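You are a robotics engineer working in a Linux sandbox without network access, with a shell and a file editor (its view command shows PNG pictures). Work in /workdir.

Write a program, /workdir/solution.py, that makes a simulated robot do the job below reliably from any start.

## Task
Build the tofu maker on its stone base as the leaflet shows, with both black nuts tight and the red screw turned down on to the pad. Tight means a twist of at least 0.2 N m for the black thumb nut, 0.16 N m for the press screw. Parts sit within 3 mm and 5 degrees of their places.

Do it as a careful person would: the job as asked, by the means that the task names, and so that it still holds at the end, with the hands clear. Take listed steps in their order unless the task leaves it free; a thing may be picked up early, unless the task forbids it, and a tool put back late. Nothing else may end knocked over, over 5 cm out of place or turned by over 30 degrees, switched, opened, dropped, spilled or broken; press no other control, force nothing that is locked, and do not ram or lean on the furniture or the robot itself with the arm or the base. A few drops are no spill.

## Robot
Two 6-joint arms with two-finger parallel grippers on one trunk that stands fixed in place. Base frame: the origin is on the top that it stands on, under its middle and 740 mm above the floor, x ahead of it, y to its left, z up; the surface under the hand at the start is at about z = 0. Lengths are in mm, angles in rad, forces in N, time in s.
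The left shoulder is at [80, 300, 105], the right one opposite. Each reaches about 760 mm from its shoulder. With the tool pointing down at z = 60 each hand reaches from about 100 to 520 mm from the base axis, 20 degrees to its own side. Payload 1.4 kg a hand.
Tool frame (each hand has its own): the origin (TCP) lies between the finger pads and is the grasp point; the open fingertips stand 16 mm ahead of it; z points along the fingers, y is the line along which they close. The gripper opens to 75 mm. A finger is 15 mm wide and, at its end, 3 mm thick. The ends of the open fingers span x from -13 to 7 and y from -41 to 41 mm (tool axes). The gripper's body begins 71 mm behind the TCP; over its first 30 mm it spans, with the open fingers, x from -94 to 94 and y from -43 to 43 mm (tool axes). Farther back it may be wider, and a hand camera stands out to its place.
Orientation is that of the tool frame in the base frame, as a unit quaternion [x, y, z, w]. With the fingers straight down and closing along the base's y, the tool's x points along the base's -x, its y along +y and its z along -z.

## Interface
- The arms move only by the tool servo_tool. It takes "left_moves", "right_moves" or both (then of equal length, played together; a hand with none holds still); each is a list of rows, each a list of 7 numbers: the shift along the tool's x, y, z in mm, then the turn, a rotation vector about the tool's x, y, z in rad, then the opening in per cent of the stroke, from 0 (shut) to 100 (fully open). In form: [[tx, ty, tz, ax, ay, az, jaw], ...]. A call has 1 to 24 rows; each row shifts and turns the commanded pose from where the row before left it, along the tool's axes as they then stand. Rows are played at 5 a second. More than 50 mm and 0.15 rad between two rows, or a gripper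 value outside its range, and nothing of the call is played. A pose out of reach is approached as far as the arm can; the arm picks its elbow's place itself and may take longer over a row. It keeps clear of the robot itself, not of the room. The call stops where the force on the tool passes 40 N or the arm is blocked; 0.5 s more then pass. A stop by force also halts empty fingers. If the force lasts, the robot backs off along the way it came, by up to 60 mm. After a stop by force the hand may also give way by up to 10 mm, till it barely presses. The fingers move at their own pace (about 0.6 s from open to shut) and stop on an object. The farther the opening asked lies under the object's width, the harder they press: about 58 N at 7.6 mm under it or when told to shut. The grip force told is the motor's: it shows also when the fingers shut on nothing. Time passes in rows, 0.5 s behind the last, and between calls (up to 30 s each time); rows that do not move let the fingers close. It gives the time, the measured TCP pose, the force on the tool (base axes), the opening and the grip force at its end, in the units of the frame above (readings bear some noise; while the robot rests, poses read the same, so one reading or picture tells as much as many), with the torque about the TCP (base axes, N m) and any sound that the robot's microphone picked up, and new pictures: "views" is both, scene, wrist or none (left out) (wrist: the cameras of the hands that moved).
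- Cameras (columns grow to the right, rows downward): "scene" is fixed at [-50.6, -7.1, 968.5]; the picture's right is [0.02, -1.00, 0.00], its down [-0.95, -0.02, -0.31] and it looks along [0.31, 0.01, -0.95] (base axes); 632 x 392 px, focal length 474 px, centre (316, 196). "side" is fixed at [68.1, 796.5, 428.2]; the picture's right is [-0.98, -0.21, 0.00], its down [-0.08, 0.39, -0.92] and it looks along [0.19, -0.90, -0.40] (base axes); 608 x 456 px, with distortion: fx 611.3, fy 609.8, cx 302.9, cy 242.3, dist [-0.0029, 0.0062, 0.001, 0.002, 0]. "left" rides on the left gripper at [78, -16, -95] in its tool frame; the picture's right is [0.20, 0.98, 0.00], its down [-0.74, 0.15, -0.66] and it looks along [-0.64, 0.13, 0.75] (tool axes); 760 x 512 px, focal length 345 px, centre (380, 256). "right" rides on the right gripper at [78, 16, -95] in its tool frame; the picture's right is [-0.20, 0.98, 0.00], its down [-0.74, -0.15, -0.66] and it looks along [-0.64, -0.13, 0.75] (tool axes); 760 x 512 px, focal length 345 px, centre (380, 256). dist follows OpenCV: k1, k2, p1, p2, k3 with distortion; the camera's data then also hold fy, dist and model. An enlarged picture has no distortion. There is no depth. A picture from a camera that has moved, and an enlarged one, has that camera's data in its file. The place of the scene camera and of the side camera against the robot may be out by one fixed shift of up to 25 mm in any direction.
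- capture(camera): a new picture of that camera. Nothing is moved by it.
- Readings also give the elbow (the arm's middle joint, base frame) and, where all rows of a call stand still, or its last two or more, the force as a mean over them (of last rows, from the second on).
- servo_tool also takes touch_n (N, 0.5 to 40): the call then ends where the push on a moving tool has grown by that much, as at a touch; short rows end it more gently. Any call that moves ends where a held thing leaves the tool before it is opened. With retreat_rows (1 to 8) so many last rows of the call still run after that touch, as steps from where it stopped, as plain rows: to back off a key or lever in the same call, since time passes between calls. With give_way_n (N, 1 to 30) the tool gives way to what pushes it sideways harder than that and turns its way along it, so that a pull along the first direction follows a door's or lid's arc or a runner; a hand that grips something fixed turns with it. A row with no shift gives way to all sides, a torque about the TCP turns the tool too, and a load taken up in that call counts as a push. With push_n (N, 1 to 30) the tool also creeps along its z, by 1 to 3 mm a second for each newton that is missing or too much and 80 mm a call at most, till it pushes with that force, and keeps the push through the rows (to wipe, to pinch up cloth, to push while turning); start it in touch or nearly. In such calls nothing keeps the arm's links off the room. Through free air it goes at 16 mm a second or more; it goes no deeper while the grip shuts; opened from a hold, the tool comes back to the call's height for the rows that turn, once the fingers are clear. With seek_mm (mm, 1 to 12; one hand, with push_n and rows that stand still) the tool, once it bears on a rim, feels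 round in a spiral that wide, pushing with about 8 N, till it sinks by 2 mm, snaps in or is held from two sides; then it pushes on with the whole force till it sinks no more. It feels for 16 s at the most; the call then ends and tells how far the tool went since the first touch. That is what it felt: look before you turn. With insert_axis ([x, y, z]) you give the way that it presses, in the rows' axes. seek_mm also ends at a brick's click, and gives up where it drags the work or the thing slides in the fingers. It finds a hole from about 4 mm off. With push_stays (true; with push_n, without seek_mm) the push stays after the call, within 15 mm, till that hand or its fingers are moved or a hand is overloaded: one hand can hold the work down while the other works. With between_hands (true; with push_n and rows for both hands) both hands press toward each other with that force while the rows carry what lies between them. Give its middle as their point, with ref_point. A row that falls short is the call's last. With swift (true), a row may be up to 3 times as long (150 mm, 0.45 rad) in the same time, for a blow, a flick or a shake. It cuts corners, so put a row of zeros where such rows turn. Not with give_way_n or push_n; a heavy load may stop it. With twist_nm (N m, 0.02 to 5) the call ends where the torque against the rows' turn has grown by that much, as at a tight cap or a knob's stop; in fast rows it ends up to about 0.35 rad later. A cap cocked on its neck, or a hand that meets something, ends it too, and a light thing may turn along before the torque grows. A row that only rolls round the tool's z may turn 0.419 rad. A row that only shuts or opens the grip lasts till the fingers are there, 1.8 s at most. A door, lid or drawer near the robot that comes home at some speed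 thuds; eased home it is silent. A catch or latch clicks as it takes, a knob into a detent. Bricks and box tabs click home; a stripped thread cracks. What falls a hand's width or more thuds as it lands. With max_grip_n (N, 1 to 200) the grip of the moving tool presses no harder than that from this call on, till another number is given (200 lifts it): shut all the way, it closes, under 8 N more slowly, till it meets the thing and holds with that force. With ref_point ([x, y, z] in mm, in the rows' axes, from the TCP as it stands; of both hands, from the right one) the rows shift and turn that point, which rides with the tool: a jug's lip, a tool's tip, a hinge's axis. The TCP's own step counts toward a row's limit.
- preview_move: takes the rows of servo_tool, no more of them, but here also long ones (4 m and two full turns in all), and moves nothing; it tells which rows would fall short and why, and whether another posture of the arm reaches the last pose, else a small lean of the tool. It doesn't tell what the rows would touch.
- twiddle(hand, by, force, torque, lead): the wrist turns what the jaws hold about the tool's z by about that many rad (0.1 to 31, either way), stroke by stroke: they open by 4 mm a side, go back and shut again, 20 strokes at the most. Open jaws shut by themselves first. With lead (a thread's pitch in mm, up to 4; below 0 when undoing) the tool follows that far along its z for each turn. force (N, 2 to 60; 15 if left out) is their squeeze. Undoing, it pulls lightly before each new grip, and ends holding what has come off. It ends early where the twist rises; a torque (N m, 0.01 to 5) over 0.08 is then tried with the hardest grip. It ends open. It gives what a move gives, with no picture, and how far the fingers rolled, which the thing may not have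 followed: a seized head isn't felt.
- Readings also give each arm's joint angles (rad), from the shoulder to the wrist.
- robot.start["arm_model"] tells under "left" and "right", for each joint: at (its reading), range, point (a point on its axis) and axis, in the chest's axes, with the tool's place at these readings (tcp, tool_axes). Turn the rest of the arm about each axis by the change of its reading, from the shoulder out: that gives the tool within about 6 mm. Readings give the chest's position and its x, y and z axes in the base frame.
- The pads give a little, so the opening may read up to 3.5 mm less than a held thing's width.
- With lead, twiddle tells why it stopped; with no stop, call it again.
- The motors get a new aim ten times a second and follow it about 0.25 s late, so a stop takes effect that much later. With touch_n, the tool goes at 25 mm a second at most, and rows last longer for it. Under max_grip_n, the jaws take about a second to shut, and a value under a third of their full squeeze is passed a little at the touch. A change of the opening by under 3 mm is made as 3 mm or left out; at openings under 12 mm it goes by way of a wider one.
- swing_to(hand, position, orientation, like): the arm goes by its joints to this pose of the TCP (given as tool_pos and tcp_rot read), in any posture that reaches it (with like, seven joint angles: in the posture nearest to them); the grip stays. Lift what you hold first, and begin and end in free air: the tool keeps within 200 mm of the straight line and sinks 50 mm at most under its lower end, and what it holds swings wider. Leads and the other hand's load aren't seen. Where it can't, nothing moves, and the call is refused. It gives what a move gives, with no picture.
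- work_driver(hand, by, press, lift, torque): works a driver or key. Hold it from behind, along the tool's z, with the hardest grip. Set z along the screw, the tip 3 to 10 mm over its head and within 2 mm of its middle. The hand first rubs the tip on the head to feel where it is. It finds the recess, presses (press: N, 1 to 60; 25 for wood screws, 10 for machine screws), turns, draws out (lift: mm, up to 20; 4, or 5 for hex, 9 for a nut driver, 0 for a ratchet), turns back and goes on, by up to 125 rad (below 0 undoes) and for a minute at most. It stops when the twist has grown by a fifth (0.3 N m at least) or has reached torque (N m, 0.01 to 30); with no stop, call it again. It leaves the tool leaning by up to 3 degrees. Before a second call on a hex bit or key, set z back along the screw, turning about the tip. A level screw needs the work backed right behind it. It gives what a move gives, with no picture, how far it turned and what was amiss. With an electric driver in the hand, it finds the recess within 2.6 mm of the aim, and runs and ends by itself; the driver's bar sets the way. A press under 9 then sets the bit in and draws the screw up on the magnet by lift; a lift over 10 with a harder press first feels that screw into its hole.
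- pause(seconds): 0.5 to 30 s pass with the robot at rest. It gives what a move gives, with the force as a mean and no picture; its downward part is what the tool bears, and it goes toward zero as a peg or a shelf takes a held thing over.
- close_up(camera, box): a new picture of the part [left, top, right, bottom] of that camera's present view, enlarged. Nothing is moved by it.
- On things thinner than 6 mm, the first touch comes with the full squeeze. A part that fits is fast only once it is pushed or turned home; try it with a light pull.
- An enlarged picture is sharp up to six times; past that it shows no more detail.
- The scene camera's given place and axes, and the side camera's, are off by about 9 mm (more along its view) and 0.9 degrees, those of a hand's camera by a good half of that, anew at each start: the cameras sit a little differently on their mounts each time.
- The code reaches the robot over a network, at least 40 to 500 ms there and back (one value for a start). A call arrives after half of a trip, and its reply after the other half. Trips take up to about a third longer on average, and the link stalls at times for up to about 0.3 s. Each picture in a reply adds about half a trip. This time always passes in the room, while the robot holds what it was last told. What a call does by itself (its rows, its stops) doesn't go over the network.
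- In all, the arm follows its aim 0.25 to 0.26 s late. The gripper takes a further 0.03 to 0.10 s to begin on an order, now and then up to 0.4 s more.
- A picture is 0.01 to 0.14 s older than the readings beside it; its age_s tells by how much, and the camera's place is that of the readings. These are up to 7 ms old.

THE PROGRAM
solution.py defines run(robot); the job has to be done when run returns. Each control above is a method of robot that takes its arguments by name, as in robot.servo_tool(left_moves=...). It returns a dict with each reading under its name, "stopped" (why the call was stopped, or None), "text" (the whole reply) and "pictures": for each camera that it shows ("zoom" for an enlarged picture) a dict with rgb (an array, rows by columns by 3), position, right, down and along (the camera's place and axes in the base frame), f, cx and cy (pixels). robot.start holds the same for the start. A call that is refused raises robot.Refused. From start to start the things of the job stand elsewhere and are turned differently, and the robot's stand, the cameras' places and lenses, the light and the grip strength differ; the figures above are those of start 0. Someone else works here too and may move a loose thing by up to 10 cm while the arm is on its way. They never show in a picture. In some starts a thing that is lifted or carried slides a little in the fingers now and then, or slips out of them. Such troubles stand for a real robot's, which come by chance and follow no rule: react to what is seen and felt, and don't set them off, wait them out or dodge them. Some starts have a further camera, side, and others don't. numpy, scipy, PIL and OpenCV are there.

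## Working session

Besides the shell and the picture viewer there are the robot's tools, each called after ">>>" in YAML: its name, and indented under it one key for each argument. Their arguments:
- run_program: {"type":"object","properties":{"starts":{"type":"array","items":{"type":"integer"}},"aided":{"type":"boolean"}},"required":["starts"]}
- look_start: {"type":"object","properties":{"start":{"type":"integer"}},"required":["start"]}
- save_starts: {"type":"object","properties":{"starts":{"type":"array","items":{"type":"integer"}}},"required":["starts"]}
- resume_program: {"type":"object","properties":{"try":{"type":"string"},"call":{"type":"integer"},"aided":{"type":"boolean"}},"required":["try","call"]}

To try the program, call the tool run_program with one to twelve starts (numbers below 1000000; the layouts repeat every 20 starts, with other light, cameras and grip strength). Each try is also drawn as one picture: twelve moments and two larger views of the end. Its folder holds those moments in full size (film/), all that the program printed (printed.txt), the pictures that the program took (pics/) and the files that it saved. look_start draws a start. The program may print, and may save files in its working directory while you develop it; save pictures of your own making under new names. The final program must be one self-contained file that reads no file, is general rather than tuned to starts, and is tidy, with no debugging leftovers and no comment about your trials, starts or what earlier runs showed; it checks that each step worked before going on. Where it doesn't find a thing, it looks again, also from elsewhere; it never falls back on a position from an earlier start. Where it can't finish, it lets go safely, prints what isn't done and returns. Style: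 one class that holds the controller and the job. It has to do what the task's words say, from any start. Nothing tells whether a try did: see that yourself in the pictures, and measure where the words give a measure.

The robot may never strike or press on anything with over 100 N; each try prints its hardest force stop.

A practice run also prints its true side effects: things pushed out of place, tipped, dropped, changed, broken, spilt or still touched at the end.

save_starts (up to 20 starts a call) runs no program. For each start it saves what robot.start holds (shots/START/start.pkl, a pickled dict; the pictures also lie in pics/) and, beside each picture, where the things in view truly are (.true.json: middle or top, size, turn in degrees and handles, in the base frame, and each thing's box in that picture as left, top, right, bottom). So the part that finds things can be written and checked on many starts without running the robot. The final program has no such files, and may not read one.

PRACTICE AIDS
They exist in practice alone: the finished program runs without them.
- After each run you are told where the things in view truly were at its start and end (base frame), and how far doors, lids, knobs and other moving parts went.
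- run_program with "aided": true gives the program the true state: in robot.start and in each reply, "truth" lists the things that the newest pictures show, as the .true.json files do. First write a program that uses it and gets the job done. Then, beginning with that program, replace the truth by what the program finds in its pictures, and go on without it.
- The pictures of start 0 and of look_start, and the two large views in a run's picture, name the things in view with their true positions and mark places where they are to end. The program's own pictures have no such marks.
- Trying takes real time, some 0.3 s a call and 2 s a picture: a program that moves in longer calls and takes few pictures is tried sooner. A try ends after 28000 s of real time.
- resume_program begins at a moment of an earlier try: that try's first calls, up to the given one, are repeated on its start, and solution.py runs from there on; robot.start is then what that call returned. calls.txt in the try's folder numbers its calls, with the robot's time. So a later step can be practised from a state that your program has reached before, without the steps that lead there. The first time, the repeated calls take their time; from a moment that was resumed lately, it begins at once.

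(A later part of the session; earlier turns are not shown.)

```bash
cd /workdir && cat src/d_fit.py src/e_arm.py
```

```text
# ---------------------------------------------------------------- fitting shapes to pictures

def new_frame(local, parent=None, shape=None, margin=0.0):
    """A rigid frame; its shape hides what lies within the margin (mm) round it."""
    return SimpleNamespace(local=local, parent=parent, shape=shape, margin=margin)


def chain(frame):
    return [] if frame is None else chain(frame.parent) + [frame]


def world(frame):
    return frame.local if frame.parent is None else world(frame.parent) @ frame.local


def camera_pose(picture):
    axes = np.c_[picture["right"], picture["down"], picture["along"]]
    return pose(picture["position"], Rotation.from_matrix(axes).as_matrix())


def new_view(picture, frame):
    rgb = np.ascontiguousarray(picture["rgb"])
    f, cx, cy = picture["f"], picture["cx"] - 0.5, picture["cy"] - 0.5
    if "dist" in picture:
        lens = np.array([[f, 0, cx], [0, picture.get("fy", f), cy], [0, 0, 1]])
        rgb = cv2.undistort(rgb, lens, np.array(picture["dist"], float), None,
                            np.array([[f, 0, cx], [0, f, cy], [0, 0, 1]]))
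    smooth = cv2.GaussianBlur(rgb.astype(np.float32), (0, 0), 0.6)
    slopes = [cv2.Scharr(smooth, cv2.CV_32F, *way, scale=1 / 32) for way in ((1, 0), (0, 1))]
    return SimpleNamespace(rgb=rgb, smooth=smooth, slopes=slopes, f=f, centre=np.array([cx, cy]),
                           size=np.array(rgb.shape[1::-1]), frame=frame)


def project(view, points):
    """The pixels of points that are given in the camera's frame."""
    return view.centre + view.f * points[..., :2] / np.maximum(points[..., 2:], 1.0)


def pixels_of(view, points):
    return project(view, apply(inverse(world(view.frame)), points))


def sample(image, pixels):
    flat = pixels.reshape(len(pixels), -1, 2).astype(np.float32)
    values = cv2.remap(image, flat, None, cv2.INTER_LINEAR, borderMode=cv2.BORDER_REPLICATE)
    return values.reshape(pixels.shape[:-1] + image.shape[2:])


def hidden(points, eye, blockers, own=None):
    """Which of the points (world frame) lie behind a solid as seen from the eye."""
    out = np.zeros(len(points), bool)
    for body in blockers:
        back = inverse(world(body))
        start = apply(back, points)
        ray = apply(back, eye) - start
        squared = dot(ray, ray)
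        grown = -0.3 if body is own else body.margin - 0.3
        for planes, (centre, size) in zip(body.shape.solids, body.shape.balls):
            nearest = start + ray * np.clip(dot(centre - start, ray) / squared, 0, 1)[:, None] - centre
            near = np.flatnonzero(~out & (dot(nearest, nearest) < (size + 2 * abs(grown)) ** 2))
            if len(near):
                height = start[near] @ planes[:, :3].T + planes[:, 3] - grown
                rate = ray[near] @ planes[:, :3].T
                crossing = -height / np.where(np.abs(rate) < 1e-9, 1e-9, rate)
                enters = np.where(rate <= -1e-9, crossing, 0).max(1)
                leaves = np.where(rate > -1e-9, crossing, 1).min(1)
                out[near] = np.maximum(enters, 0) < np.minimum(leaves, 1)
    return out


def outline(view, body, blockers):
    """The edge pieces of a body that a view should show, and how they lie in it."""
    s = body.shape
    T, camera = world(body), world(view.frame)
    toward = unit(apply(inverse(T), camera[:3, 3]) - s.point)
    front_a, front_b = dot(s.face_a, toward), dot(s.face_b, toward)
    middle = unit(s.face_a + s.face_b)
    across = unit(cross(s.tangent, toward))
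    tube = s.kind == TUBE
    crease = ~tube & (front_a > 0) & (front_b > 0)
    limb = tube | (s.kind == CONVEX) & ((front_a > 0) != (front_b > 0))
    across *= np.where(tube, middle[:, 0], np.where(dot(across, middle) < 0, -1, 1))[:, None]
    inset = np.where(tube, 0, s.radius / (1 + dot(s.face_a, s.face_b)))[:, None] * (s.face_a + s.face_b)
    local = s.point - inset + s.radius[:, None] * np.where(crease[:, None], middle, across)
    to_camera = inverse(camera) @ T
    points = apply(to_camera, local)
    pixel = project(view, points)
    run = project(view, points + s.tangent @ to_camera[:3, :3].T * 0.1) - pixel
    length = np.linalg.norm(run, axis=1) * 10 * s.length
    keep = np.flatnonzero((crease | limb) & (points[:, 2] > 15) & (length > 0.5)
                          & (pixel > 3).all(1) & (pixel < view.size - 4).all(1))
    surface = np.where(tube[:, None], local, s.point)
    keep = keep[~hidden(apply(T, surface[keep]), camera[:3, 3], blockers, body)]
    along = unit(run[keep])
    normal = along[:, ::-1] * [1, -1]
    outward = project(view, points[keep] + across[keep] @ to_camera[:3, :3].T * 0.1) - pixel[keep]
    normal *= np.where(dot(normal, outward) < 0, -1, 1)[:, None]
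    blur_mm = np.where(crease, 0.15 + 0.5 * s.radius, 0.12)[keep]
    return SimpleNamespace(view=view, body=body, index=keep, local=local[keep], pixel=pixel[keep], along=along,
                           normal=normal, length=length[keep], limb=limb[keep],
                           sigma=np.hypot(0.3, blur_mm * view.f / points[keep, 2]),
                           weight=(s.weight * np.where(crease, 0.5, 1) * np.minimum(length / 5, 1))[keep])


def find_edges(seen, reach):
    """Adds to each piece the strongest image edges within reach along its normal."""
    steps = np.arange(-reach - 1, reach + 2, dtype=float)
    sideways = np.array([-0.36, -0.12, 0.12, 0.36]) * np.minimum(seen.length, 14)[:, None]
    spots = (seen.pixel[:, None, None] + steps[:, None, None] * seen.normal[:, None, None]
             + sideways[:, None, :, None] * seen.along[:, None, None])
    gx, gy = (sample(slope, spots).mean(2) for slope in seen.view.slopes)
    level = sample(seen.view.smooth, spots[:, :, 1]).mean(2)
    nx, ny = seen.normal[:, 0, None, None], seen.normal[:, 1, None, None]
    rise, drift = gx * nx + gy * ny, gx * ny - gy * nx
    slope = np.sqrt(dot(rise, rise))
    strength = np.sqrt(np.maximum(slope ** 2 - 3 * dot(drift, drift), 0)) / (level + 40)
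    before, here, after = slope[:, :-2], slope[:, 1:-1], slope[:, 2:]
    strength = np.where((here > before) & (here >= after), strength[:, 1:-1], 0)
    offset = steps[1:-1] + np.clip(0.5 * (before - after) / np.minimum(before + after - 2 * here, -1e-6), -0.5, 0.5)
    best = np.argsort(-strength, axis=1)[:, :6]
    strength = np.take_along_axis(strength, best, 1)
    seen.offset = np.take_along_axis(offset, best, 1)
    seen.strength = strength ** 2 / (strength ** 2 + 0.07 ** 2) * (strength > 0.02)


def sensitivity(seen, frames, way=None):
    """How far each piece moves along its normal, or another way (px), for small motions of the frames."""
    way = seen.normal if way is None else np.broadcast_to(way, seen.normal.shape)
    camera = world(seen.view.frame)
    points = apply(world(seen.body), seen.local)
    local = apply(inverse(camera), points)
    pull = np.c_[way, -dot(way, local[:, :2]) / local[:, 2]] * (seen.view.f / local[:, 2:])
    pull = pull @ camera[:3, :3].T
    rows = np.zeros((len(points), 6 * len(frames)))
    body_chain, camera_chain = ({id(f) for f in chain(end)} for end in (seen.body, seen.view.frame))
    for i, frame in enumerate(frames):
        sign = (id(frame) in body_chain) - (id(frame) in camera_chain)
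        if sign:
            T = world(frame)
            rows[:, 6 * i:6 * i + 3] = sign * pull @ T[:3, :3]
            rows[:, 6 * i + 3:6 * i + 6] = sign * cross(points - T[:3, 3], pull) @ T[:3, :3]
    return rows


def look_for(views, bodies, blockers, reach):
    found = [outline(view, body, blockers) for view in views for body in bodies]
    found = [seen for seen in found if len(seen.index)]
    for seen in found:
        find_edges(seen, reach)
    return found


def support(found):
    """How much of the expected edge length lies on image edges: (share, amount)."""
    hits = total = 0.0
    for seen in found:
        close = np.exp(-0.5 * (seen.offset / (seen.sigma[:, None] + 0.5)) ** 2)
        hits += seen.weight @ (np.sqrt(seen.strength) * close).max(1)
        total += seen.weight.sum()
    return hits / max(total, 1e-6), hits


def fit(views, bodies, blockers, frames, prior, widest=10.0, homes=None):
    """Moves the frames so that the bodies' edges meet the pictures' edges; gives their new covariance."""
    homes = homes or [frame.local for frame in frames]
    hessian = prior_weight = np.linalg.inv(prior)
    play = None
    while play is None or play > 0.3:
        found = [seen for seen in (outline(view, body, blockers) for view in views for body in bodies) if len(seen.index)]
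        if not found:
            break
        rows = np.vstack([sensitivity(seen, frames) for seen in found])
        leeway = 1 + 2 * np.sqrt(dot(rows @ prior, rows))
        play = min(widest, np.percentile(leeway, 95)) if play is None else play * (0.7 if play > 3 else 0.5)
        for seen in found:
            find_edges(seen, int(2.5 * play) + 3)
        offset, strength, sigma, weight = (np.concatenate([getattr(seen, key) for seen in found])
                                           for key in ("offset", "strength", "sigma", "weight"))
        home = np.concatenate([between(frame.local, start) for frame, start in zip(frames, homes)])
        step, leeway = np.zeros(rows.shape[1]), np.minimum(leeway, play)
        for shrink in (1.0, 1.0, 0.85, 0.85, 0.7, 0.6):
            width = np.hypot(sigma + 0.2, leeway * shrink)[:, None]
            odds = strength * np.exp(-0.5 * ((offset - (rows @ step)[:, None]) / width) ** 2)
            total = odds.sum(1) + 1e-9
            trust = 0.15 * weight * total / (total + 0.1) / (sigma ** 2 + (0.25 * leeway) ** 2)
            hessian = rows.T @ (rows * trust[:, None]) + prior_weight
            step = np.linalg.solve(hessian, rows.T @ (trust * dot(odds, offset) / total) + prior_weight @ home)
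        for i, frame in enumerate(frames):
            frame.local = nudged(frame.local, step[6 * i:6 * i + 6])
    return np.linalg.inv(hessian)


def edge_distances(view):
    """For each of eight directions, how far each pixel lies from an image edge whose normal has that direction."""
    if not hasattr(view, "distances"):
        gx, gy = view.slopes
        channel = np.argmax(gx ** 2 + gy ** 2, axis=2)[..., None]
        gain = 1000 / (view.smooth.mean(2) + 40)
        gx, gy = (np.take_along_axis(slope, channel, 2)[..., 0] * gain for slope in (gx, gy))
        edges = cv2.Canny(gx.astype(np.int16), gy.astype(np.int16), 18, 40, L2gradient=True) > 0
        angle = np.arctan2(gy, gx)
        masks = [edges & (np.abs(wrap(angle - k * np.pi / 8, np.pi)) < 0.3) for k in range(8)]
        view.distances = np.array([cv2.distanceTransform((~mask).astype(np.uint8), cv2.DIST_L2, 3) for mask in masks])
    return view.distances


def likely_steps(view, bodies, blockers, frames, prior, draws, count=4):
    """A few motions of the frames, drawn from the prior and bred on, that bring the bodies' edges near image edges."""
    found = [seen for seen in (outline(view, body, blockers) for body in bodies) if len(seen.index)]
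    if not found:
        return []
    root = np.linalg.cholesky(prior)
    weight = np.concatenate([seen.weight / np.sqrt(seen.weight.sum()) for seen in found])
    chosen = draws.choice(len(weight), 300, p=weight / weight.sum())
    pixel, normal = (np.vstack([getattr(seen, key) for seen in found])[chosen] for key in ("pixel", "normal"))
    rates = [np.vstack([sensitivity(seen, frames, way) for seen in found])[chosen] @ root for way in np.eye(2)]
    direction = np.round(np.arctan2(normal[:, 1], normal[:, 0]) / (np.pi / 8)).astype(int) % 8
    flock = draws.normal(size=(4000, len(prior)))
    for width, jitter in ((8, 0.35), (5, 0.2), (3.5, 0.1), (2.5, 0.05), (2, 0)):
        nearness = np.exp(-edge_distances(view) / width)
        nearness -= np.array([cv2.blur(layer, (61, 61)) for layer in nearness])
        u, v = (np.clip(pixel[:, k] + flock @ rates[k].T + 0.5, 0, view.size[k] - 1).astype(int) for k in (0, 1))
        flock = flock[np.argsort(0.0005 * dot(flock, flock) - nearness[direction, v, u].mean(1))[:60]]
        if jitter:
            flock = np.repeat(flock, 40, axis=0) + jitter * draws.normal(size=(2400, len(prior)))
    picks = []
    for draw in flock:
        if len(picks) < count and all(np.hypot(*(rate @ (draw - other) for rate in rates)).mean() > 4 for other in picks):
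            picks.append(draw)
    return [root @ draw for draw in picks]


# ---------------------------------------------------------------- arm kinematics

JOINTS = [0, 1, 3, 4, 5, 6]
STROKE = 75.0
STIFFNESS = np.array([80, 80, 80, 40, 10, 10]) * 1000.0  # N mm a rad

# The terms of an arm's error: for each joint an offset, a backlash, a sag and a passing play, then how the tool and
# the arm's foot are set off. The readings are taken to be right about the TCP's place at the start.
OFFSET, BACKLASH, SAG, PLAY, TOOL, FOOT = (slice(6 * i, 6 * i + 6) for i in range(6))
ERROR_SIGMA = np.array([[0.6, 0.5, 0.6, 3.2, 2.0, 2.8], [0.08, 0.03, 0.03, 0.04, 0.08, 0.05],
                        [0.01, 0.3, 0.5, 0.6, 0.6, 0.1], [0.07, 0.06, 0.07, 0.1, 0.1, 0.1],
                        [40, 30, 40, 0.3, 0.3, 0.3], [50, 50, 50, 0.25, 0.25, 0.1]]).ravel() * DEG
ERROR_DRIFT = np.repeat([0.03, 0, 0.1, 0, 0.1, 0.3], 6) * ERROR_SIGMA


def new_linkage(start, hand):
    model = start["arm_model"][hand]
    chest = pose(start["chest position"], Rotation.from_matrix(np.array(start["chest axes"]).T).as_matrix())
    tool = pose(model["tcp"], Rotation.from_matrix(np.array(model["tool_axes"]).T).as_matrix())
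    return SimpleNamespace(at=np.array(model["at"])[JOINTS], range=np.array(model["range"])[JOINTS],
                           point=apply(chest, np.array(model["point"])[JOINTS]), tool=chest @ tool,
                           axis=unit(np.array(model["axis"])[JOINTS] @ chest[:3, :3].T))


def forward(linkage, angles):
    """The tool's pose, and a point and the direction of each joint's axis."""
    T, points, axes = np.eye(4), [], []
    for point, axis, change in zip(linkage.point, linkage.axis, angles - linkage.at):
        points.append(T[:3, :3] @ point + T[:3, 3])
        axes.append(T[:3, :3] @ axis)
        R = turn(axis * change)
        T = T @ pose(point - R @ point, R)
    return T @ linkage.tool, np.array(points), np.array(axes)


def gap(A, B):
    """The shift and the turn, along the base's axes, that lead from A to B."""
    return np.r_[B[:3, 3] - A[:3, 3], turn_vector(B[:3, :3] @ A[:3, :3].T)]


def jacobian(T, points, axes):
    return np.vstack([cross(axes, T[:3, 3] - points).T, axes.T])


def solve_joints(linkage, goal, angles):
    """The joint angles nearest to the given ones that reach the goal, or None."""
    scale = np.array([1, 1, 1, 200, 200, 200])
    for _ in range(25):
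        T, points, axes = forward(linkage, angles)
        miss = gap(T, goal) * scale
        if np.abs(miss).max() < 0.01:
            return angles
        J = jacobian(T, points, axes) * scale[:, None]
        step = np.linalg.solve(J.T @ J + 10 * np.eye(6), J.T @ miss)
        angles = angles + step * min(1, 0.5 / np.abs(step).max())
    return None


def hand_pose(place, heading, lean=0.0):
    """Fingers down, the hand camera looking toward the heading, the fingers leaning that way (both in rad)."""
    return pose(place, turn(Z * heading) @ turn(-Y * lean) @ np.diag([-1.0, 1, -1]))


def read_pose(reply, hand):
    return pose(reply[hand + "_tool_pos"], Rotation.from_quat(reply[hand + "_tcp_rot"]).as_matrix())


def read_joints(reply, hand):
    return np.array(reply[hand + "_joint angles"])[JOINTS]


def new_arm(start, hand):
    """Angles are as read, way is each joint's last direction, and a joint rests within band of its aim less droop."""
    tool = new_frame(read_pose(start, hand))
    error = np.zeros(len(ERROR_SIGMA))
    error[BACKLASH] = np.array([-0.1, 0, 0, -0.02, -0.07, -0.02]) * DEG
    return SimpleNamespace(
        hand=hand, linkage=new_linkage(start, hand), tool=tool, command=tool.local, error=error, foot=np.eye(4),
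        camera=new_frame(inverse(tool.local) @ camera_pose(start["pictures"][hand]), tool),
        fingers=[new_frame(np.eye(4), tool, FINGERS[side], 1.5) for side in (1, -1)],
        palm=new_frame(np.eye(4), tool, PALM, 2.0), lens=new_frame(np.eye(4), tool, LENSES[hand]),
        angles=read_joints(start, hand), way=np.zeros(6), droop=np.zeros(6), band=np.full(6, 0.45 * DEG),
        jaw=STROKE, opening=STROKE, force=np.zeros(3), torque=np.zeros(3), held=None)


def error_terms(arm, angles, way):
    """The matrix that turns an arm's error terms into joint angle errors."""
    T, points, axes = forward(arm.linkage, angles)
    load = dot(cross(apply(T, (-44, 0, -90)) - points, -Z), axes) / 300
    return np.hstack([np.eye(6), np.diag(way), np.diag(load), np.eye(6), np.zeros((6, 12))])


def foot_error(arm):
    """The motion, in the base frame, by which the whole arm is set off."""
    R = turn(arm.error[FOOT][3:])
    home, bent = (forward(arm.linkage, arm.linkage.at + way * arm.error[OFFSET])[0][:3, 3] for way in (0, 1))
    return pose(home + arm.error[FOOT][:3] - R @ bent, R)


def set_error(arm, error):
    arm.error = error
    arm.foot = foot_error(arm)
    arm.tool.local = true_pose(arm, arm.angles, arm.way)


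def true_pose(arm, angles, way=np.zeros(6)):
    """Where the tool truly is at these readings."""
    bent = forward(arm.linkage, angles + error_terms(arm, angles, way) @ arm.error)[0]
    return nudged(arm.foot @ bent, arm.error[TOOL])


def error_effect(arm):
    """How the tool's true pose, along its own axes, changes with the arm's error terms."""
    terms = error_terms(arm, arm.angles, arm.way)
    now, home = forward(arm.linkage, arm.angles + terms @ arm.error), forward(arm.linkage, arm.linkage.at + arm.error[OFFSET])
    effect = jacobian(*now) @ terms
    effect[:3, OFFSET] -= jacobian(*home)[:3]
    effect[:, FOOT] = np.eye(6)
    effect[:3, FOOT][:, 3:] = cross(np.eye(3), now[0][:3, 3] - home[0][:3, 3]).T
    effect = np.kron(np.eye(2), arm.tool.local[:3, :3].T) @ effect
    effect[:, TOOL] = np.eye(6)
    return effect


def angles_for(arm, goal, near=None, margin=1.5 * DEG):
    """The readings at which the tool is truly at the goal, or None if that is out of the joints' range."""
    if near is None:
        offset = goal[:3, 3] - arm.linkage.point[0]
        bearing = np.arctan2(offset[1], offset[0])
        twist = wrap(np.arctan2(-goal[1, 0], -goal[0, 0]) - bearing)
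        senses = np.sign(arm.linkage.axis[[0, 5], 2])
        near = np.array([bearing * senses[0], 0.4, 1.5, 1.0, np.pi / 2, twist * senses[1]])
    angles = solve_joints(arm.linkage, inverse(arm.foot) @ goal @ inverse(nudged(np.eye(4), arm.error[TOOL])), near)
    if angles is None:
        return None
    angles = angles - error_terms(arm, angles - arm.error[OFFSET], np.zeros(6)) @ arm.error
    return angles if joint_room(arm, angles) > margin else None


def joint_room(arm, angles):
    return min((angles - arm.linkage.range[:, 0]).min(), (arm.linkage.range[:, 1] - angles).min())


def path_through(arm, poses, near):
    """The readings for each of a row of poses, or None if one is out of reach."""
    path = [near]
    for goal in poses:
        path.append(angles_for(arm, goal, path[-1]))
        if path[-1] is None:
            return None


def straight(start, goal, step=15.0, angle=0.1):
    """Poses along the straight way to the goal, at most a step and an angle apart."""
    way = gap(start, goal)
    count = int(max(np.linalg.norm(way[:3]) / step, np.linalg.norm(way[3:]) / angle)) + 1
    return [pose(start[:3, 3] + way[:3] * s, turn(way[3:] * s) @ start[:3, :3]) for s in np.arange(1, count + 1) / count]


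def nearest_on(poses, place):
    """The pose along a row of poses that is nearest to a given one."""
    fine = poses[:1] + [step for a, b in zip(poses, poses[1:]) for step in straight(a, b, 0.5, 0.004)]
    return min(fine, key=lambda step: np.linalg.norm(gap(step, place) * (1, 1, 1, 200, 200, 200)))


def paced(arm, path, pace):
    """The path at one entry a row: pace mm a row at the most, easing in and out."""
    poses = [forward(arm.linkage, angles)[0] for angles in path]
    steps = np.array([gap(a, b) for a, b in zip(poses, poses[1:])])
    rows = np.maximum(np.linalg.norm(steps[:, :3], axis=1) / pace, np.linalg.norm(steps[:, 3:], axis=1) / 0.12)
    run = np.r_[0, np.cumsum(rows + 1e-6)]
    rates = np.ones(int(np.ceil(run[-1])) + (2 if run[-1] > 1.5 else 0))
    if len(rates) > 3:
        rates[0], rates[-2:] = 0.45, (0.6, 0.25)
    marks = np.cumsum(rates) / rates.sum() * run[-1]
    return np.column_stack([np.interp(marks, run, column) for column in np.asarray(path).T])


def strain(arm, point, force, torque=(0, 0, 0)):
    """How far the joints' aims must lie beyond the joints for the hand to press with a force (N) and a torque (N mm)."""
    _, points, axes = forward(arm.linkage, arm.angles)
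    return dot(cross(point - points, force) + torque, axes) / STIFFNESS


def aims_for(arm, path):
    """The joint aims that make the joints follow the path in spite of friction and backlash."""
    aim = solve_joints(arm.linkage, arm.command, arm.angles)
    lag = np.clip(aim - arm.angles - arm.droop, -2 * arm.band, 2 * arm.band)
    before, way, aims = arm.angles + arm.error[BACKLASH] * arm.way, arm.way.copy(), []
    for angles in path:
        step = angles - before
        moving = np.abs(step) > 0.02 * DEG
        way = np.where(moving, np.sign(step), way)
        firm = np.clip(0.7 + np.abs(angles - arm.angles) / (2 * DEG), 0, 1) * arm.band
        lag = np.where(moving, way * np.where(firm < arm.band, np.maximum(lag * way, firm), firm), lag)
        before = np.where(moving, angles, before)
        aims.append(angles - arm.error[BACKLASH] * way + arm.droop + lag)
    return aims
```

```bash
cd /workdir && cat src/f_find.py src/h_find.py
```

```text
# ---------------------------------------------------------------- finding things in a picture
# A picture is redrawn from straight above at the height of a part's top, where that top has one known outline.

CELL_MM = 1.5


def rays_to(view, pixels, height):
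    """Where the rays through pixels meet a level."""
    camera = world(view.frame)
    rays = np.c_[(pixels - view.centre) / view.f, np.ones(len(pixels))] @ camera[:3, :3].T
    return camera[:3, 3] + rays * ((height - camera[2, 3]) / rays[:, 2:])


def from_above(view, height, low, high):
    """The picture on a grid at one level, rows along x, and the cells that it shows sharply enough."""
    x, y = np.meshgrid(*(np.arange(low[k], high[k], CELL_MM) for k in (0, 1)), indexing="ij")
    camera = world(view.frame)
    points = apply(inverse(camera), np.dstack([x, y, np.full_like(x, height)]))
    pixel = project(view, points)
    grain = points[..., 2] / view.f * np.linalg.norm(points, axis=2) / max(camera[2, 3] - height, 1)
    shown = (points[..., 2] > 30) & (pixel > 1).all(2) & (pixel < view.size - 2).all(2) & (grain < 4)
    image = sample(view.smooth, pixel)
    fine = np.clip(2 * (1 - grain / CELL_MM) - 0.6, 0, 1)[..., None]
    if fine[shown].any():
        image += fine * (sample(cv2.GaussianBlur(view.smooth, (0, 0), 1.2), pixel) - image)
    return image.astype(np.float32), shown


def tints(image):
    """Colours as logarithms: red against green, blue against green, and green."""
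    red, green, blue = np.moveaxis(np.log(image + 8.0), -1, 0)
    return np.stack([red - green, blue - green, green], -1)


def table_tint(view):
    """The commonest colour among the plain spots of the table's level."""
    image, shown = from_above(view, 0, (40, -340), (480, 440))
    tint = tints(image)
    plain = tint[shown & (np.abs(tint - cv2.blur(tint, (15, 15))).max(2) < 0.04) & (tint[..., 2] > 4)][::7]
    if len(plain) < 100:
        return None
    guesses = plain[::len(plain) // 50]
    near = np.abs(plain[None, :, :2] - guesses[:, None, :2]).max(2) < 0.04
    return np.median(plain[near[near.sum(1).argmax()]], axis=0)


def looks(level, length, width, period, *colours):
    """A part's top: its height and size, the turn that it looks the same after, and its colours. Each colour is a
    range of tints, as they differ from the table's."""
    return SimpleNamespace(level=level, size=np.array([length, width]), period=period * DEG, colours=np.array(colours))


LIGHT_WOOD = ((0.08, 0.24), (-0.27, -0.10), (-0.3, 0.4))
GLARE = ((-0.05, 0.10), (-0.45, 0.20), (0.2, 0.7))
BARE = looks(0, 0, 0, 0, ((-0.03, 0.03), (-0.03, 0.03), (-0.7, 0.3)))
TOPS = {"base": looks(32, 250, 130, 180, ((0.02, 0.08), (0.06, 0.12), (-0.5, 0.0))),
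        "beam": looks(20, 246, 30, 180, ((0.24, 0.44), (-0.22, -0.02), (-0.9, -0.2))),
        "board": looks(32, 148, 22, 180, LIGHT_WOOD),
        "plate": looks(12, 108, 60, 180, ((-0.04, 0.09), (0.01, 0.2), (0.1, 0.7))),
        "long wall": looks(60, 170, 12, 180, LIGHT_WOOD),
        "short wall": looks(60, 120, 12, 180, ((0.24, 0.34), (-0.33, -0.18), (-0.5, 0.2))),
        "screw": looks(70, 36, 36, 60, ((0.45, 1.3), (-0.15, 0.12), (-1.3, 0.1))),
        "pad": looks(16, 22, 22, 0, ((0.1, 0.34), (-0.7, -0.4), (-0.8, 0.4)), GLARE),
        "nut": looks(16, 22, 22, 0, ((0.0, 0.12), (0.0, 0.12), (-1.3, -0.25)))}


def likeness(tint, top):
    """How much each tint is like a top's colours, from 0 to 1."""
    low, high = top.colours[..., 0], top.colours[..., 1]
    excess = np.maximum(np.maximum(low - tint[..., None, :], tint[..., None, :] - high), 0) / (0.035, 0.035, 0.1)
    return np.exp(-0.5 * dot(excess, excess)).max(-1)


def edge_layers(image):
    """For each of eight directions, how clear an edge with that normal lies near each cell."""
    gx, gy = (cv2.Scharr(image, cv2.CV_32F, *way, scale=1 / 32) for way in ((0, 1), (1, 0)))
    channel = np.argmax(gx ** 2 + gy ** 2, axis=2)[..., None]
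    gx, gy = (np.take_along_axis(slope, channel, 2)[..., 0] / (image.mean(2) + 40) for slope in (gx, gy))
    strength, angle = 1 - 1 / (1 + (gx ** 2 + gy ** 2) / 0.04 ** 2), np.arctan2(gy, gx)
    layers = [strength * np.maximum(np.cos(2 * angle - k * np.pi / 4), 0) ** 4 for k in range(8)]
    layers = [cv2.blur(cv2.dilate(layer.astype(np.float32), np.ones((3, 3))), (2, 2)) for layer in layers]
    return np.array([layer - 0.6 * cv2.blur(layer, (21, 21)) for layer in layers])


def top_marks(kind):
    """Points on a top's outline with their normals' angles and weights, points inside it, and points round it."""
    shape, top = SHAPES[kind], TOPS[kind]
    on_top = (np.abs(shape.point[:, 2] - top.level) < 0.1) & (np.abs(shape.tangent[:, 2]) < 0.1) & (shape.length > 2)
    points, angles = shape.point[on_top, :2], np.arctan2(shape.tangent[on_top, 0], -shape.tangent[on_top, 1])
    bins = np.round(angles / (np.pi / 4)).astype(int) % 4
    weights = np.bincount(bins)[bins] ** -0.7
    chosen = np.searchsorted(np.cumsum(weights), (np.arange(48) + 0.5) / 48 * weights.sum())
    inside = np.array([(x, y) for x in np.linspace(-0.42, 0.42, 8) for y in (-0.2, 0.2)]) * top.size
    ring = np.c_[np.cos(np.arange(16) * np.pi / 8), np.sin(np.arange(16) * np.pi / 8)]
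    return points[chosen], angles[chosen], inside, ring / np.abs(ring).max(1, keepdims=True) * (top.size / 2 + 12)


def top_guesses(view, table, kind, foot, low, high):
    """The places within a region where a picture looks like a part that stands at the height foot, best first."""
    top = TOPS[kind]
    rim = int(np.hypot(*(top.size / 2 + 14)) / CELL_MM) + 2
    origin = np.asarray(low) - rim * CELL_MM
    image, shown = from_above(view, foot + top.level, origin, np.asarray(high) + rim * CELL_MM)
    tint = tints(image) - table
    alike, bare = (likeness(tint, look).astype(np.float32) * shown for look in (top, BARE))
    window = int(max(top.size[1], 24) * 0.8 / CELL_MM)
    fill = cv2.blur(alike, (window, window))[rim:-rim:2, rim:-rim:2]
    cells = np.argwhere(fill > 0.2)
    cells = cells[np.argsort(-fill[fill > 0.2])[:int(3e5 / top.size[0] ** 0.8)]] * 2 + rim
    if not len(cells):
        return []
    stride = np.array([shown.shape[1], 1])
    layers, flat = edge_layers(image) * shown, (cells @ stride)[:, None]
    points, angles, inside, around = top_marks(kind)
    yaws = np.arange(0, top.period + 1e-6, 7 / top.size[0] + 0.03 * (top.size[0] < 50))
    scores = []
    for yaw in yaws:
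        at_edge, at_inside, at_around = (np.round(marks @ turn(Z * yaw)[:2, :2].T / CELL_MM).astype(int) @ stride
                                         for marks in (points, inside, around))
        at_edge += np.round((angles + yaw) / (np.pi / 8)).astype(int) % 8 * shown.size
        scores.append(layers.take(flat + at_edge).mean(1) + 0.5 * alike.take(flat + at_inside).mean(1)
                      + 0.3 * (bare - 0.5 * alike).take(flat + at_around).mean(1))
    best, score = yaws[np.argmax(scores, axis=0)], np.max(scores, axis=0)
    guesses = []
    while len(guesses) < 40 and score.max() > 0.5:
        k = score.argmax()
        guesses.append(flat_pose(*(origin + cells[k] * CELL_MM), foot, best[k]))
        score[np.abs(cells - cells[k]).max(1) * CELL_MM < 8] = 0
    return guesses


def top_colour(view, table, place, kind, blockers):
    """How much a part's top has its own colour in a picture, and how much of what lies round it is bare table."""
    shares = []
    for marks, look in zip(top_marks(kind)[2:], (TOPS[kind], BARE)):
        points = apply(place, np.c_[marks, np.full(len(marks), TOPS[kind].level + 1)])
        pixels = pixels_of(view, points)
        shown = (pixels > 0).all(1) & (pixels < view.size - 1).all(1) & ~hidden(points, world(view.frame)[:3, 3], blockers)
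        alike = likeness(tints(sample(view.smooth, pixels[:, None])[:, 0]) - table, look)
        shares.append(alike @ shown / max(shown.sum(), len(marks) / 2))
    return shares

    # ------------------------------------------------------------ finding and checking

    def missing(self):
        kinds = list(KIT)
        for thing in self.things:
            kinds.remove(thing.kind)
        return kinds

    def forget(self, thing):
        self.things = [other for other in self.things if other is not thing]

    def scene_view(self):
        """The scene camera's whole view, put together from four enlarged pictures."""
        high, wide = (size // 2 for size in self.robot.start["pictures"]["scene"]["rgb"].shape[:2])
        tiles = [[self.robot.close_up(camera="scene", box=[x, y, x + wide, y + high])["pictures"]["zoom"]
                  for x in (0, wide)] for y in (0, high)]
        whole = np.vstack([np.hstack([tile["rgb"] for tile in row]) for row in tiles])
        return new_view(dict(tiles[0][0], rgb=whole), self.scene)

    def overlaps(self, kind, place):
        """Tells whether a part at a place would stand in or on a known thing."""
        sunk = shifted(place, -Z * 3)
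        return any(distance_between(other.shape, other.local, SHAPES[kind], sunk, 0) < -1.5
                   for other in self.things if other.parent is None)

    def best_guess(self, view, table, kind, guesses):
        """The guess that fits a view best as a part of a kind, if any is good enough."""
        body, hands = new_frame(None, None, SHAPES[kind], 0.5), self.blockers()[len(self.things):]
        best = (0, None)
        for guess in itertools.islice((guess for guess in guesses if not self.overlaps(kind, guess)), 7):
            trial = self.trial_fit(view, body, guess, spread(3, 3, 2, 0.5, 0.5, 3), 6)
            colour, bare = top_colour(view, table, trial.place, kind, hands)
            merit = trial.share + 0.3 * colour + 0.2 * bare
            log("   guess", kind, trial.place[:3, 3], "%.2f %.0f %.2f %.2f" % (trial.share, trial.amount, colour, bare))
            if trial.share > 0.48 and trial.amount > 5 and colour > 0.45 and merit > max(best[0], 0.8):
                best = (merit, best[1]) if self.overlaps(kind, trial.place) else (merit, trial.place)
        return best[1]

    def discover(self, view):
        """Looks in a view for the parts that are missing, and takes those found into the belief."""
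        table, count = table_tint(view), len(self.things)
        for kind in dict.fromkeys(self.missing()) if table is not None else []:
            foot, unsure, tilt = (7, 4, 1.2) if kind in HOLDERS else (0, 0.1, 0.05)
            guesses = top_guesses(view, table, kind, foot, *WORKSPACE)
            while kind in self.missing():
                place = self.best_guess(view, table, kind, guesses)
                if place is None:
                    break
                self.add_thing(kind, flat_pose(*place[:2, 3], foot, yaw_of(place)), spread(30, 30, unsure, tilt, tilt, 6))
        if len(self.things) > count:
            self.observe([view], 3)
            self.things = self.things[:count] + [thing for thing in self.things[count:] if thing.share >= SEEN]

    def viewpoint(self, arm, place, aside):
        """A clear pose from which a hand's camera sees a place from aslant and so many degrees aside, or None."""
        out = place[:3, 3] - arm.linkage.point[0]
        ahead = np.arctan2(out[1], out[0])
        headings = sorted(ahead + np.arange(-75, 76, 15) * DEG, key=lambda way: abs(way - ahead - aside * DEG)
                          + 1.5 * abs(wrap(way - yaw_of(place) - 45 * DEG, 90 * DEG)))
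        for some in (headings[:3], headings[3:]):
            for distance, heading, lean in itertools.product(range(200, 401, 40), some, (12, 22, 32)):
                tool = hand_pose((0, 0, 0), heading, lean * DEG)
                goal = shifted(tool, place[:3, 3] - apply(tool @ arm.camera.local, unit((0, -0.25, 1)) * distance))
                angles = angles_for(arm, goal, None, 5 * DEG)
                if angles is not None and self.clearance(arm, angles, STROKE, None, None, 18, self.floor()) >= 18:
                    return goal
        return None

    def view_from_aslant(self, place, aside=0):
        """Looks at a place with the hand on its side of the table, or else with the other; gives the view."""
        for arm in self.arms[::1 if place[1, 3] > -100 else -1]:
            goal = self.viewpoint(arm, place, aside)
            if goal is not None:
                self.travel(arm, goal, 45)
                return arm.view
        raise Trouble("no hand can get a view of a place")

    def search(self):
        """Looks from more and more places till all parts are found."""
        for arm in self.arms:
            self.park(arm)
        self.discover(self.scene_view())
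        for spot in self.draws.permutation(LOOKOUTS):
            if not self.missing():
                break
            view = self.view_from_aslant(flat_pose(*spot, 20, self.draws.uniform(0, np.pi / 2)))
            self.discover(self.scene_view())
            self.discover(view)
        if self.missing():
            raise Trouble("not found: " + ", ".join(self.missing()))

    def refit(self, view, thing, fall):
        """The best fit of a thing in a view, anywhere near its last place or up to so far under it."""
        top = thing.local
        starts = [shifted(top, -Z * depth) for depth in np.linspace(0, fall, int(abs(fall) / 5) + 1)]
        trials = [self.trial_fit(view, thing, start, spread(2, 2, 2, 1.5, 1.5, 2), 6) for start in starts]
        if max(trial.share for trial in trials) < 0.68:
            for start in starts[::-2]:
                thing.local = start
                for step in likely_steps(view, [thing], self.blockers(), [thing], spread(8, 8, 3, 4, 3, 6), self.draws, 3):
                    trials.append(self.trial_fit(view, thing, nudged(start, step), spread(3, 3, 3, 3, 3, 3), 5))
        thing.local = top
        best = max(trials, key=lambda trial: np.sqrt(trial.amount) * (trial.share - 0.35))
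        log("INSPECT", thing.kind, "%.2f %.0f" % (best.share, best.amount), d6(gap(top, best.place)), [round(float(t.share), 2) for t in trials])
        return best

    def inspect(self, thing):
        """Looks at a thing that was let go, fell or was not seen, and fits it afresh; forgets it if it is not there."""
        fall = min(thing.fall, thing.local[2, 3])
        for aside in (0, -60, 60):
            view = self.view_from_aslant(thing.local @ pose(thing.shape.ball[0] * (0, 0, 0.7) - Z * fall / 2), aside)
            best = self.refit(view, thing, fall)
            if best.share > FOUND - 0.06 * (fall < 15):
                self.relocate(thing, best.place, spread(4, 4, 4, 3, 3, 3))
                thing.fall, thing.misses, thing.checked = None, 0, True
                self.observe([view], 3)
                return
        self.forget(thing)

    def confirm(self, thing, share):
        """Makes sure that the newest picture shows a thing where it is believed to be."""
        if thing.share < share:
            thing.fall = 0
            raise Trouble("the %s is not seen where it was" % thing.kind)

    def mark_surroundings(self):
        """Notes what raised parts stand in, and fences off the table beyond the kit, where other things stand."""
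        for thing in self.things:
            place = flat_pose(*thing.local[:2, 3], 0, yaw_of(thing.local))
            known = any(np.linalg.norm(holder.local[:3, 3] - place[:3, 3]) < 15 for holder in self.holders)
            if thing.kind in HOLDERS and 3 < thing.local[2, 3] < 16 and not known:
                self.holders.append(new_frame(place, None, HOLDERS[thing.kind]))
        far, side, _ = self.extent = np.vstack([apply(thing.local, thing.shape.skin) for thing in self.things] + [self.extent]).max(0)
        front = [(far + x, y, z) for x, z in ((22, 0), (300, 0), (170, 265), (300, 265)) for y in (-400, 700)]
        self.fences = [new_frame(np.eye(4), None, hull_shape(front, box_corners((120, side + 40, 0), (far, side + 200, 75))))]

    def take_stock(self):
        """Frees the hands, and makes sure of every part whose place is in doubt."""
        for arm in self.arms:
            if arm.held:
                self.put_back(arm)
        for thing in list(self.things):
            if thing.misses >= 3 and thing.fall is None and not thing.placed:
                thing.fall = 0
            if thing.fall is not None:
                self.inspect(thing)
        if self.missing():
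            self.search()
        self.mark_surroundings()

    def survey(self):
        """Finds the kit, and learns from it how far off each arm's readings are."""
        self.search()
        walls = self.named("long wall") + self.named("short wall")
        self.view_from_aslant(pose(np.mean([wall.local[:3, 3] for wall in walls], axis=0) + Z * 30, walls[0].local[:3, :3]))
        self.view_from_aslant(self.on_base(0, 0, 50))
```

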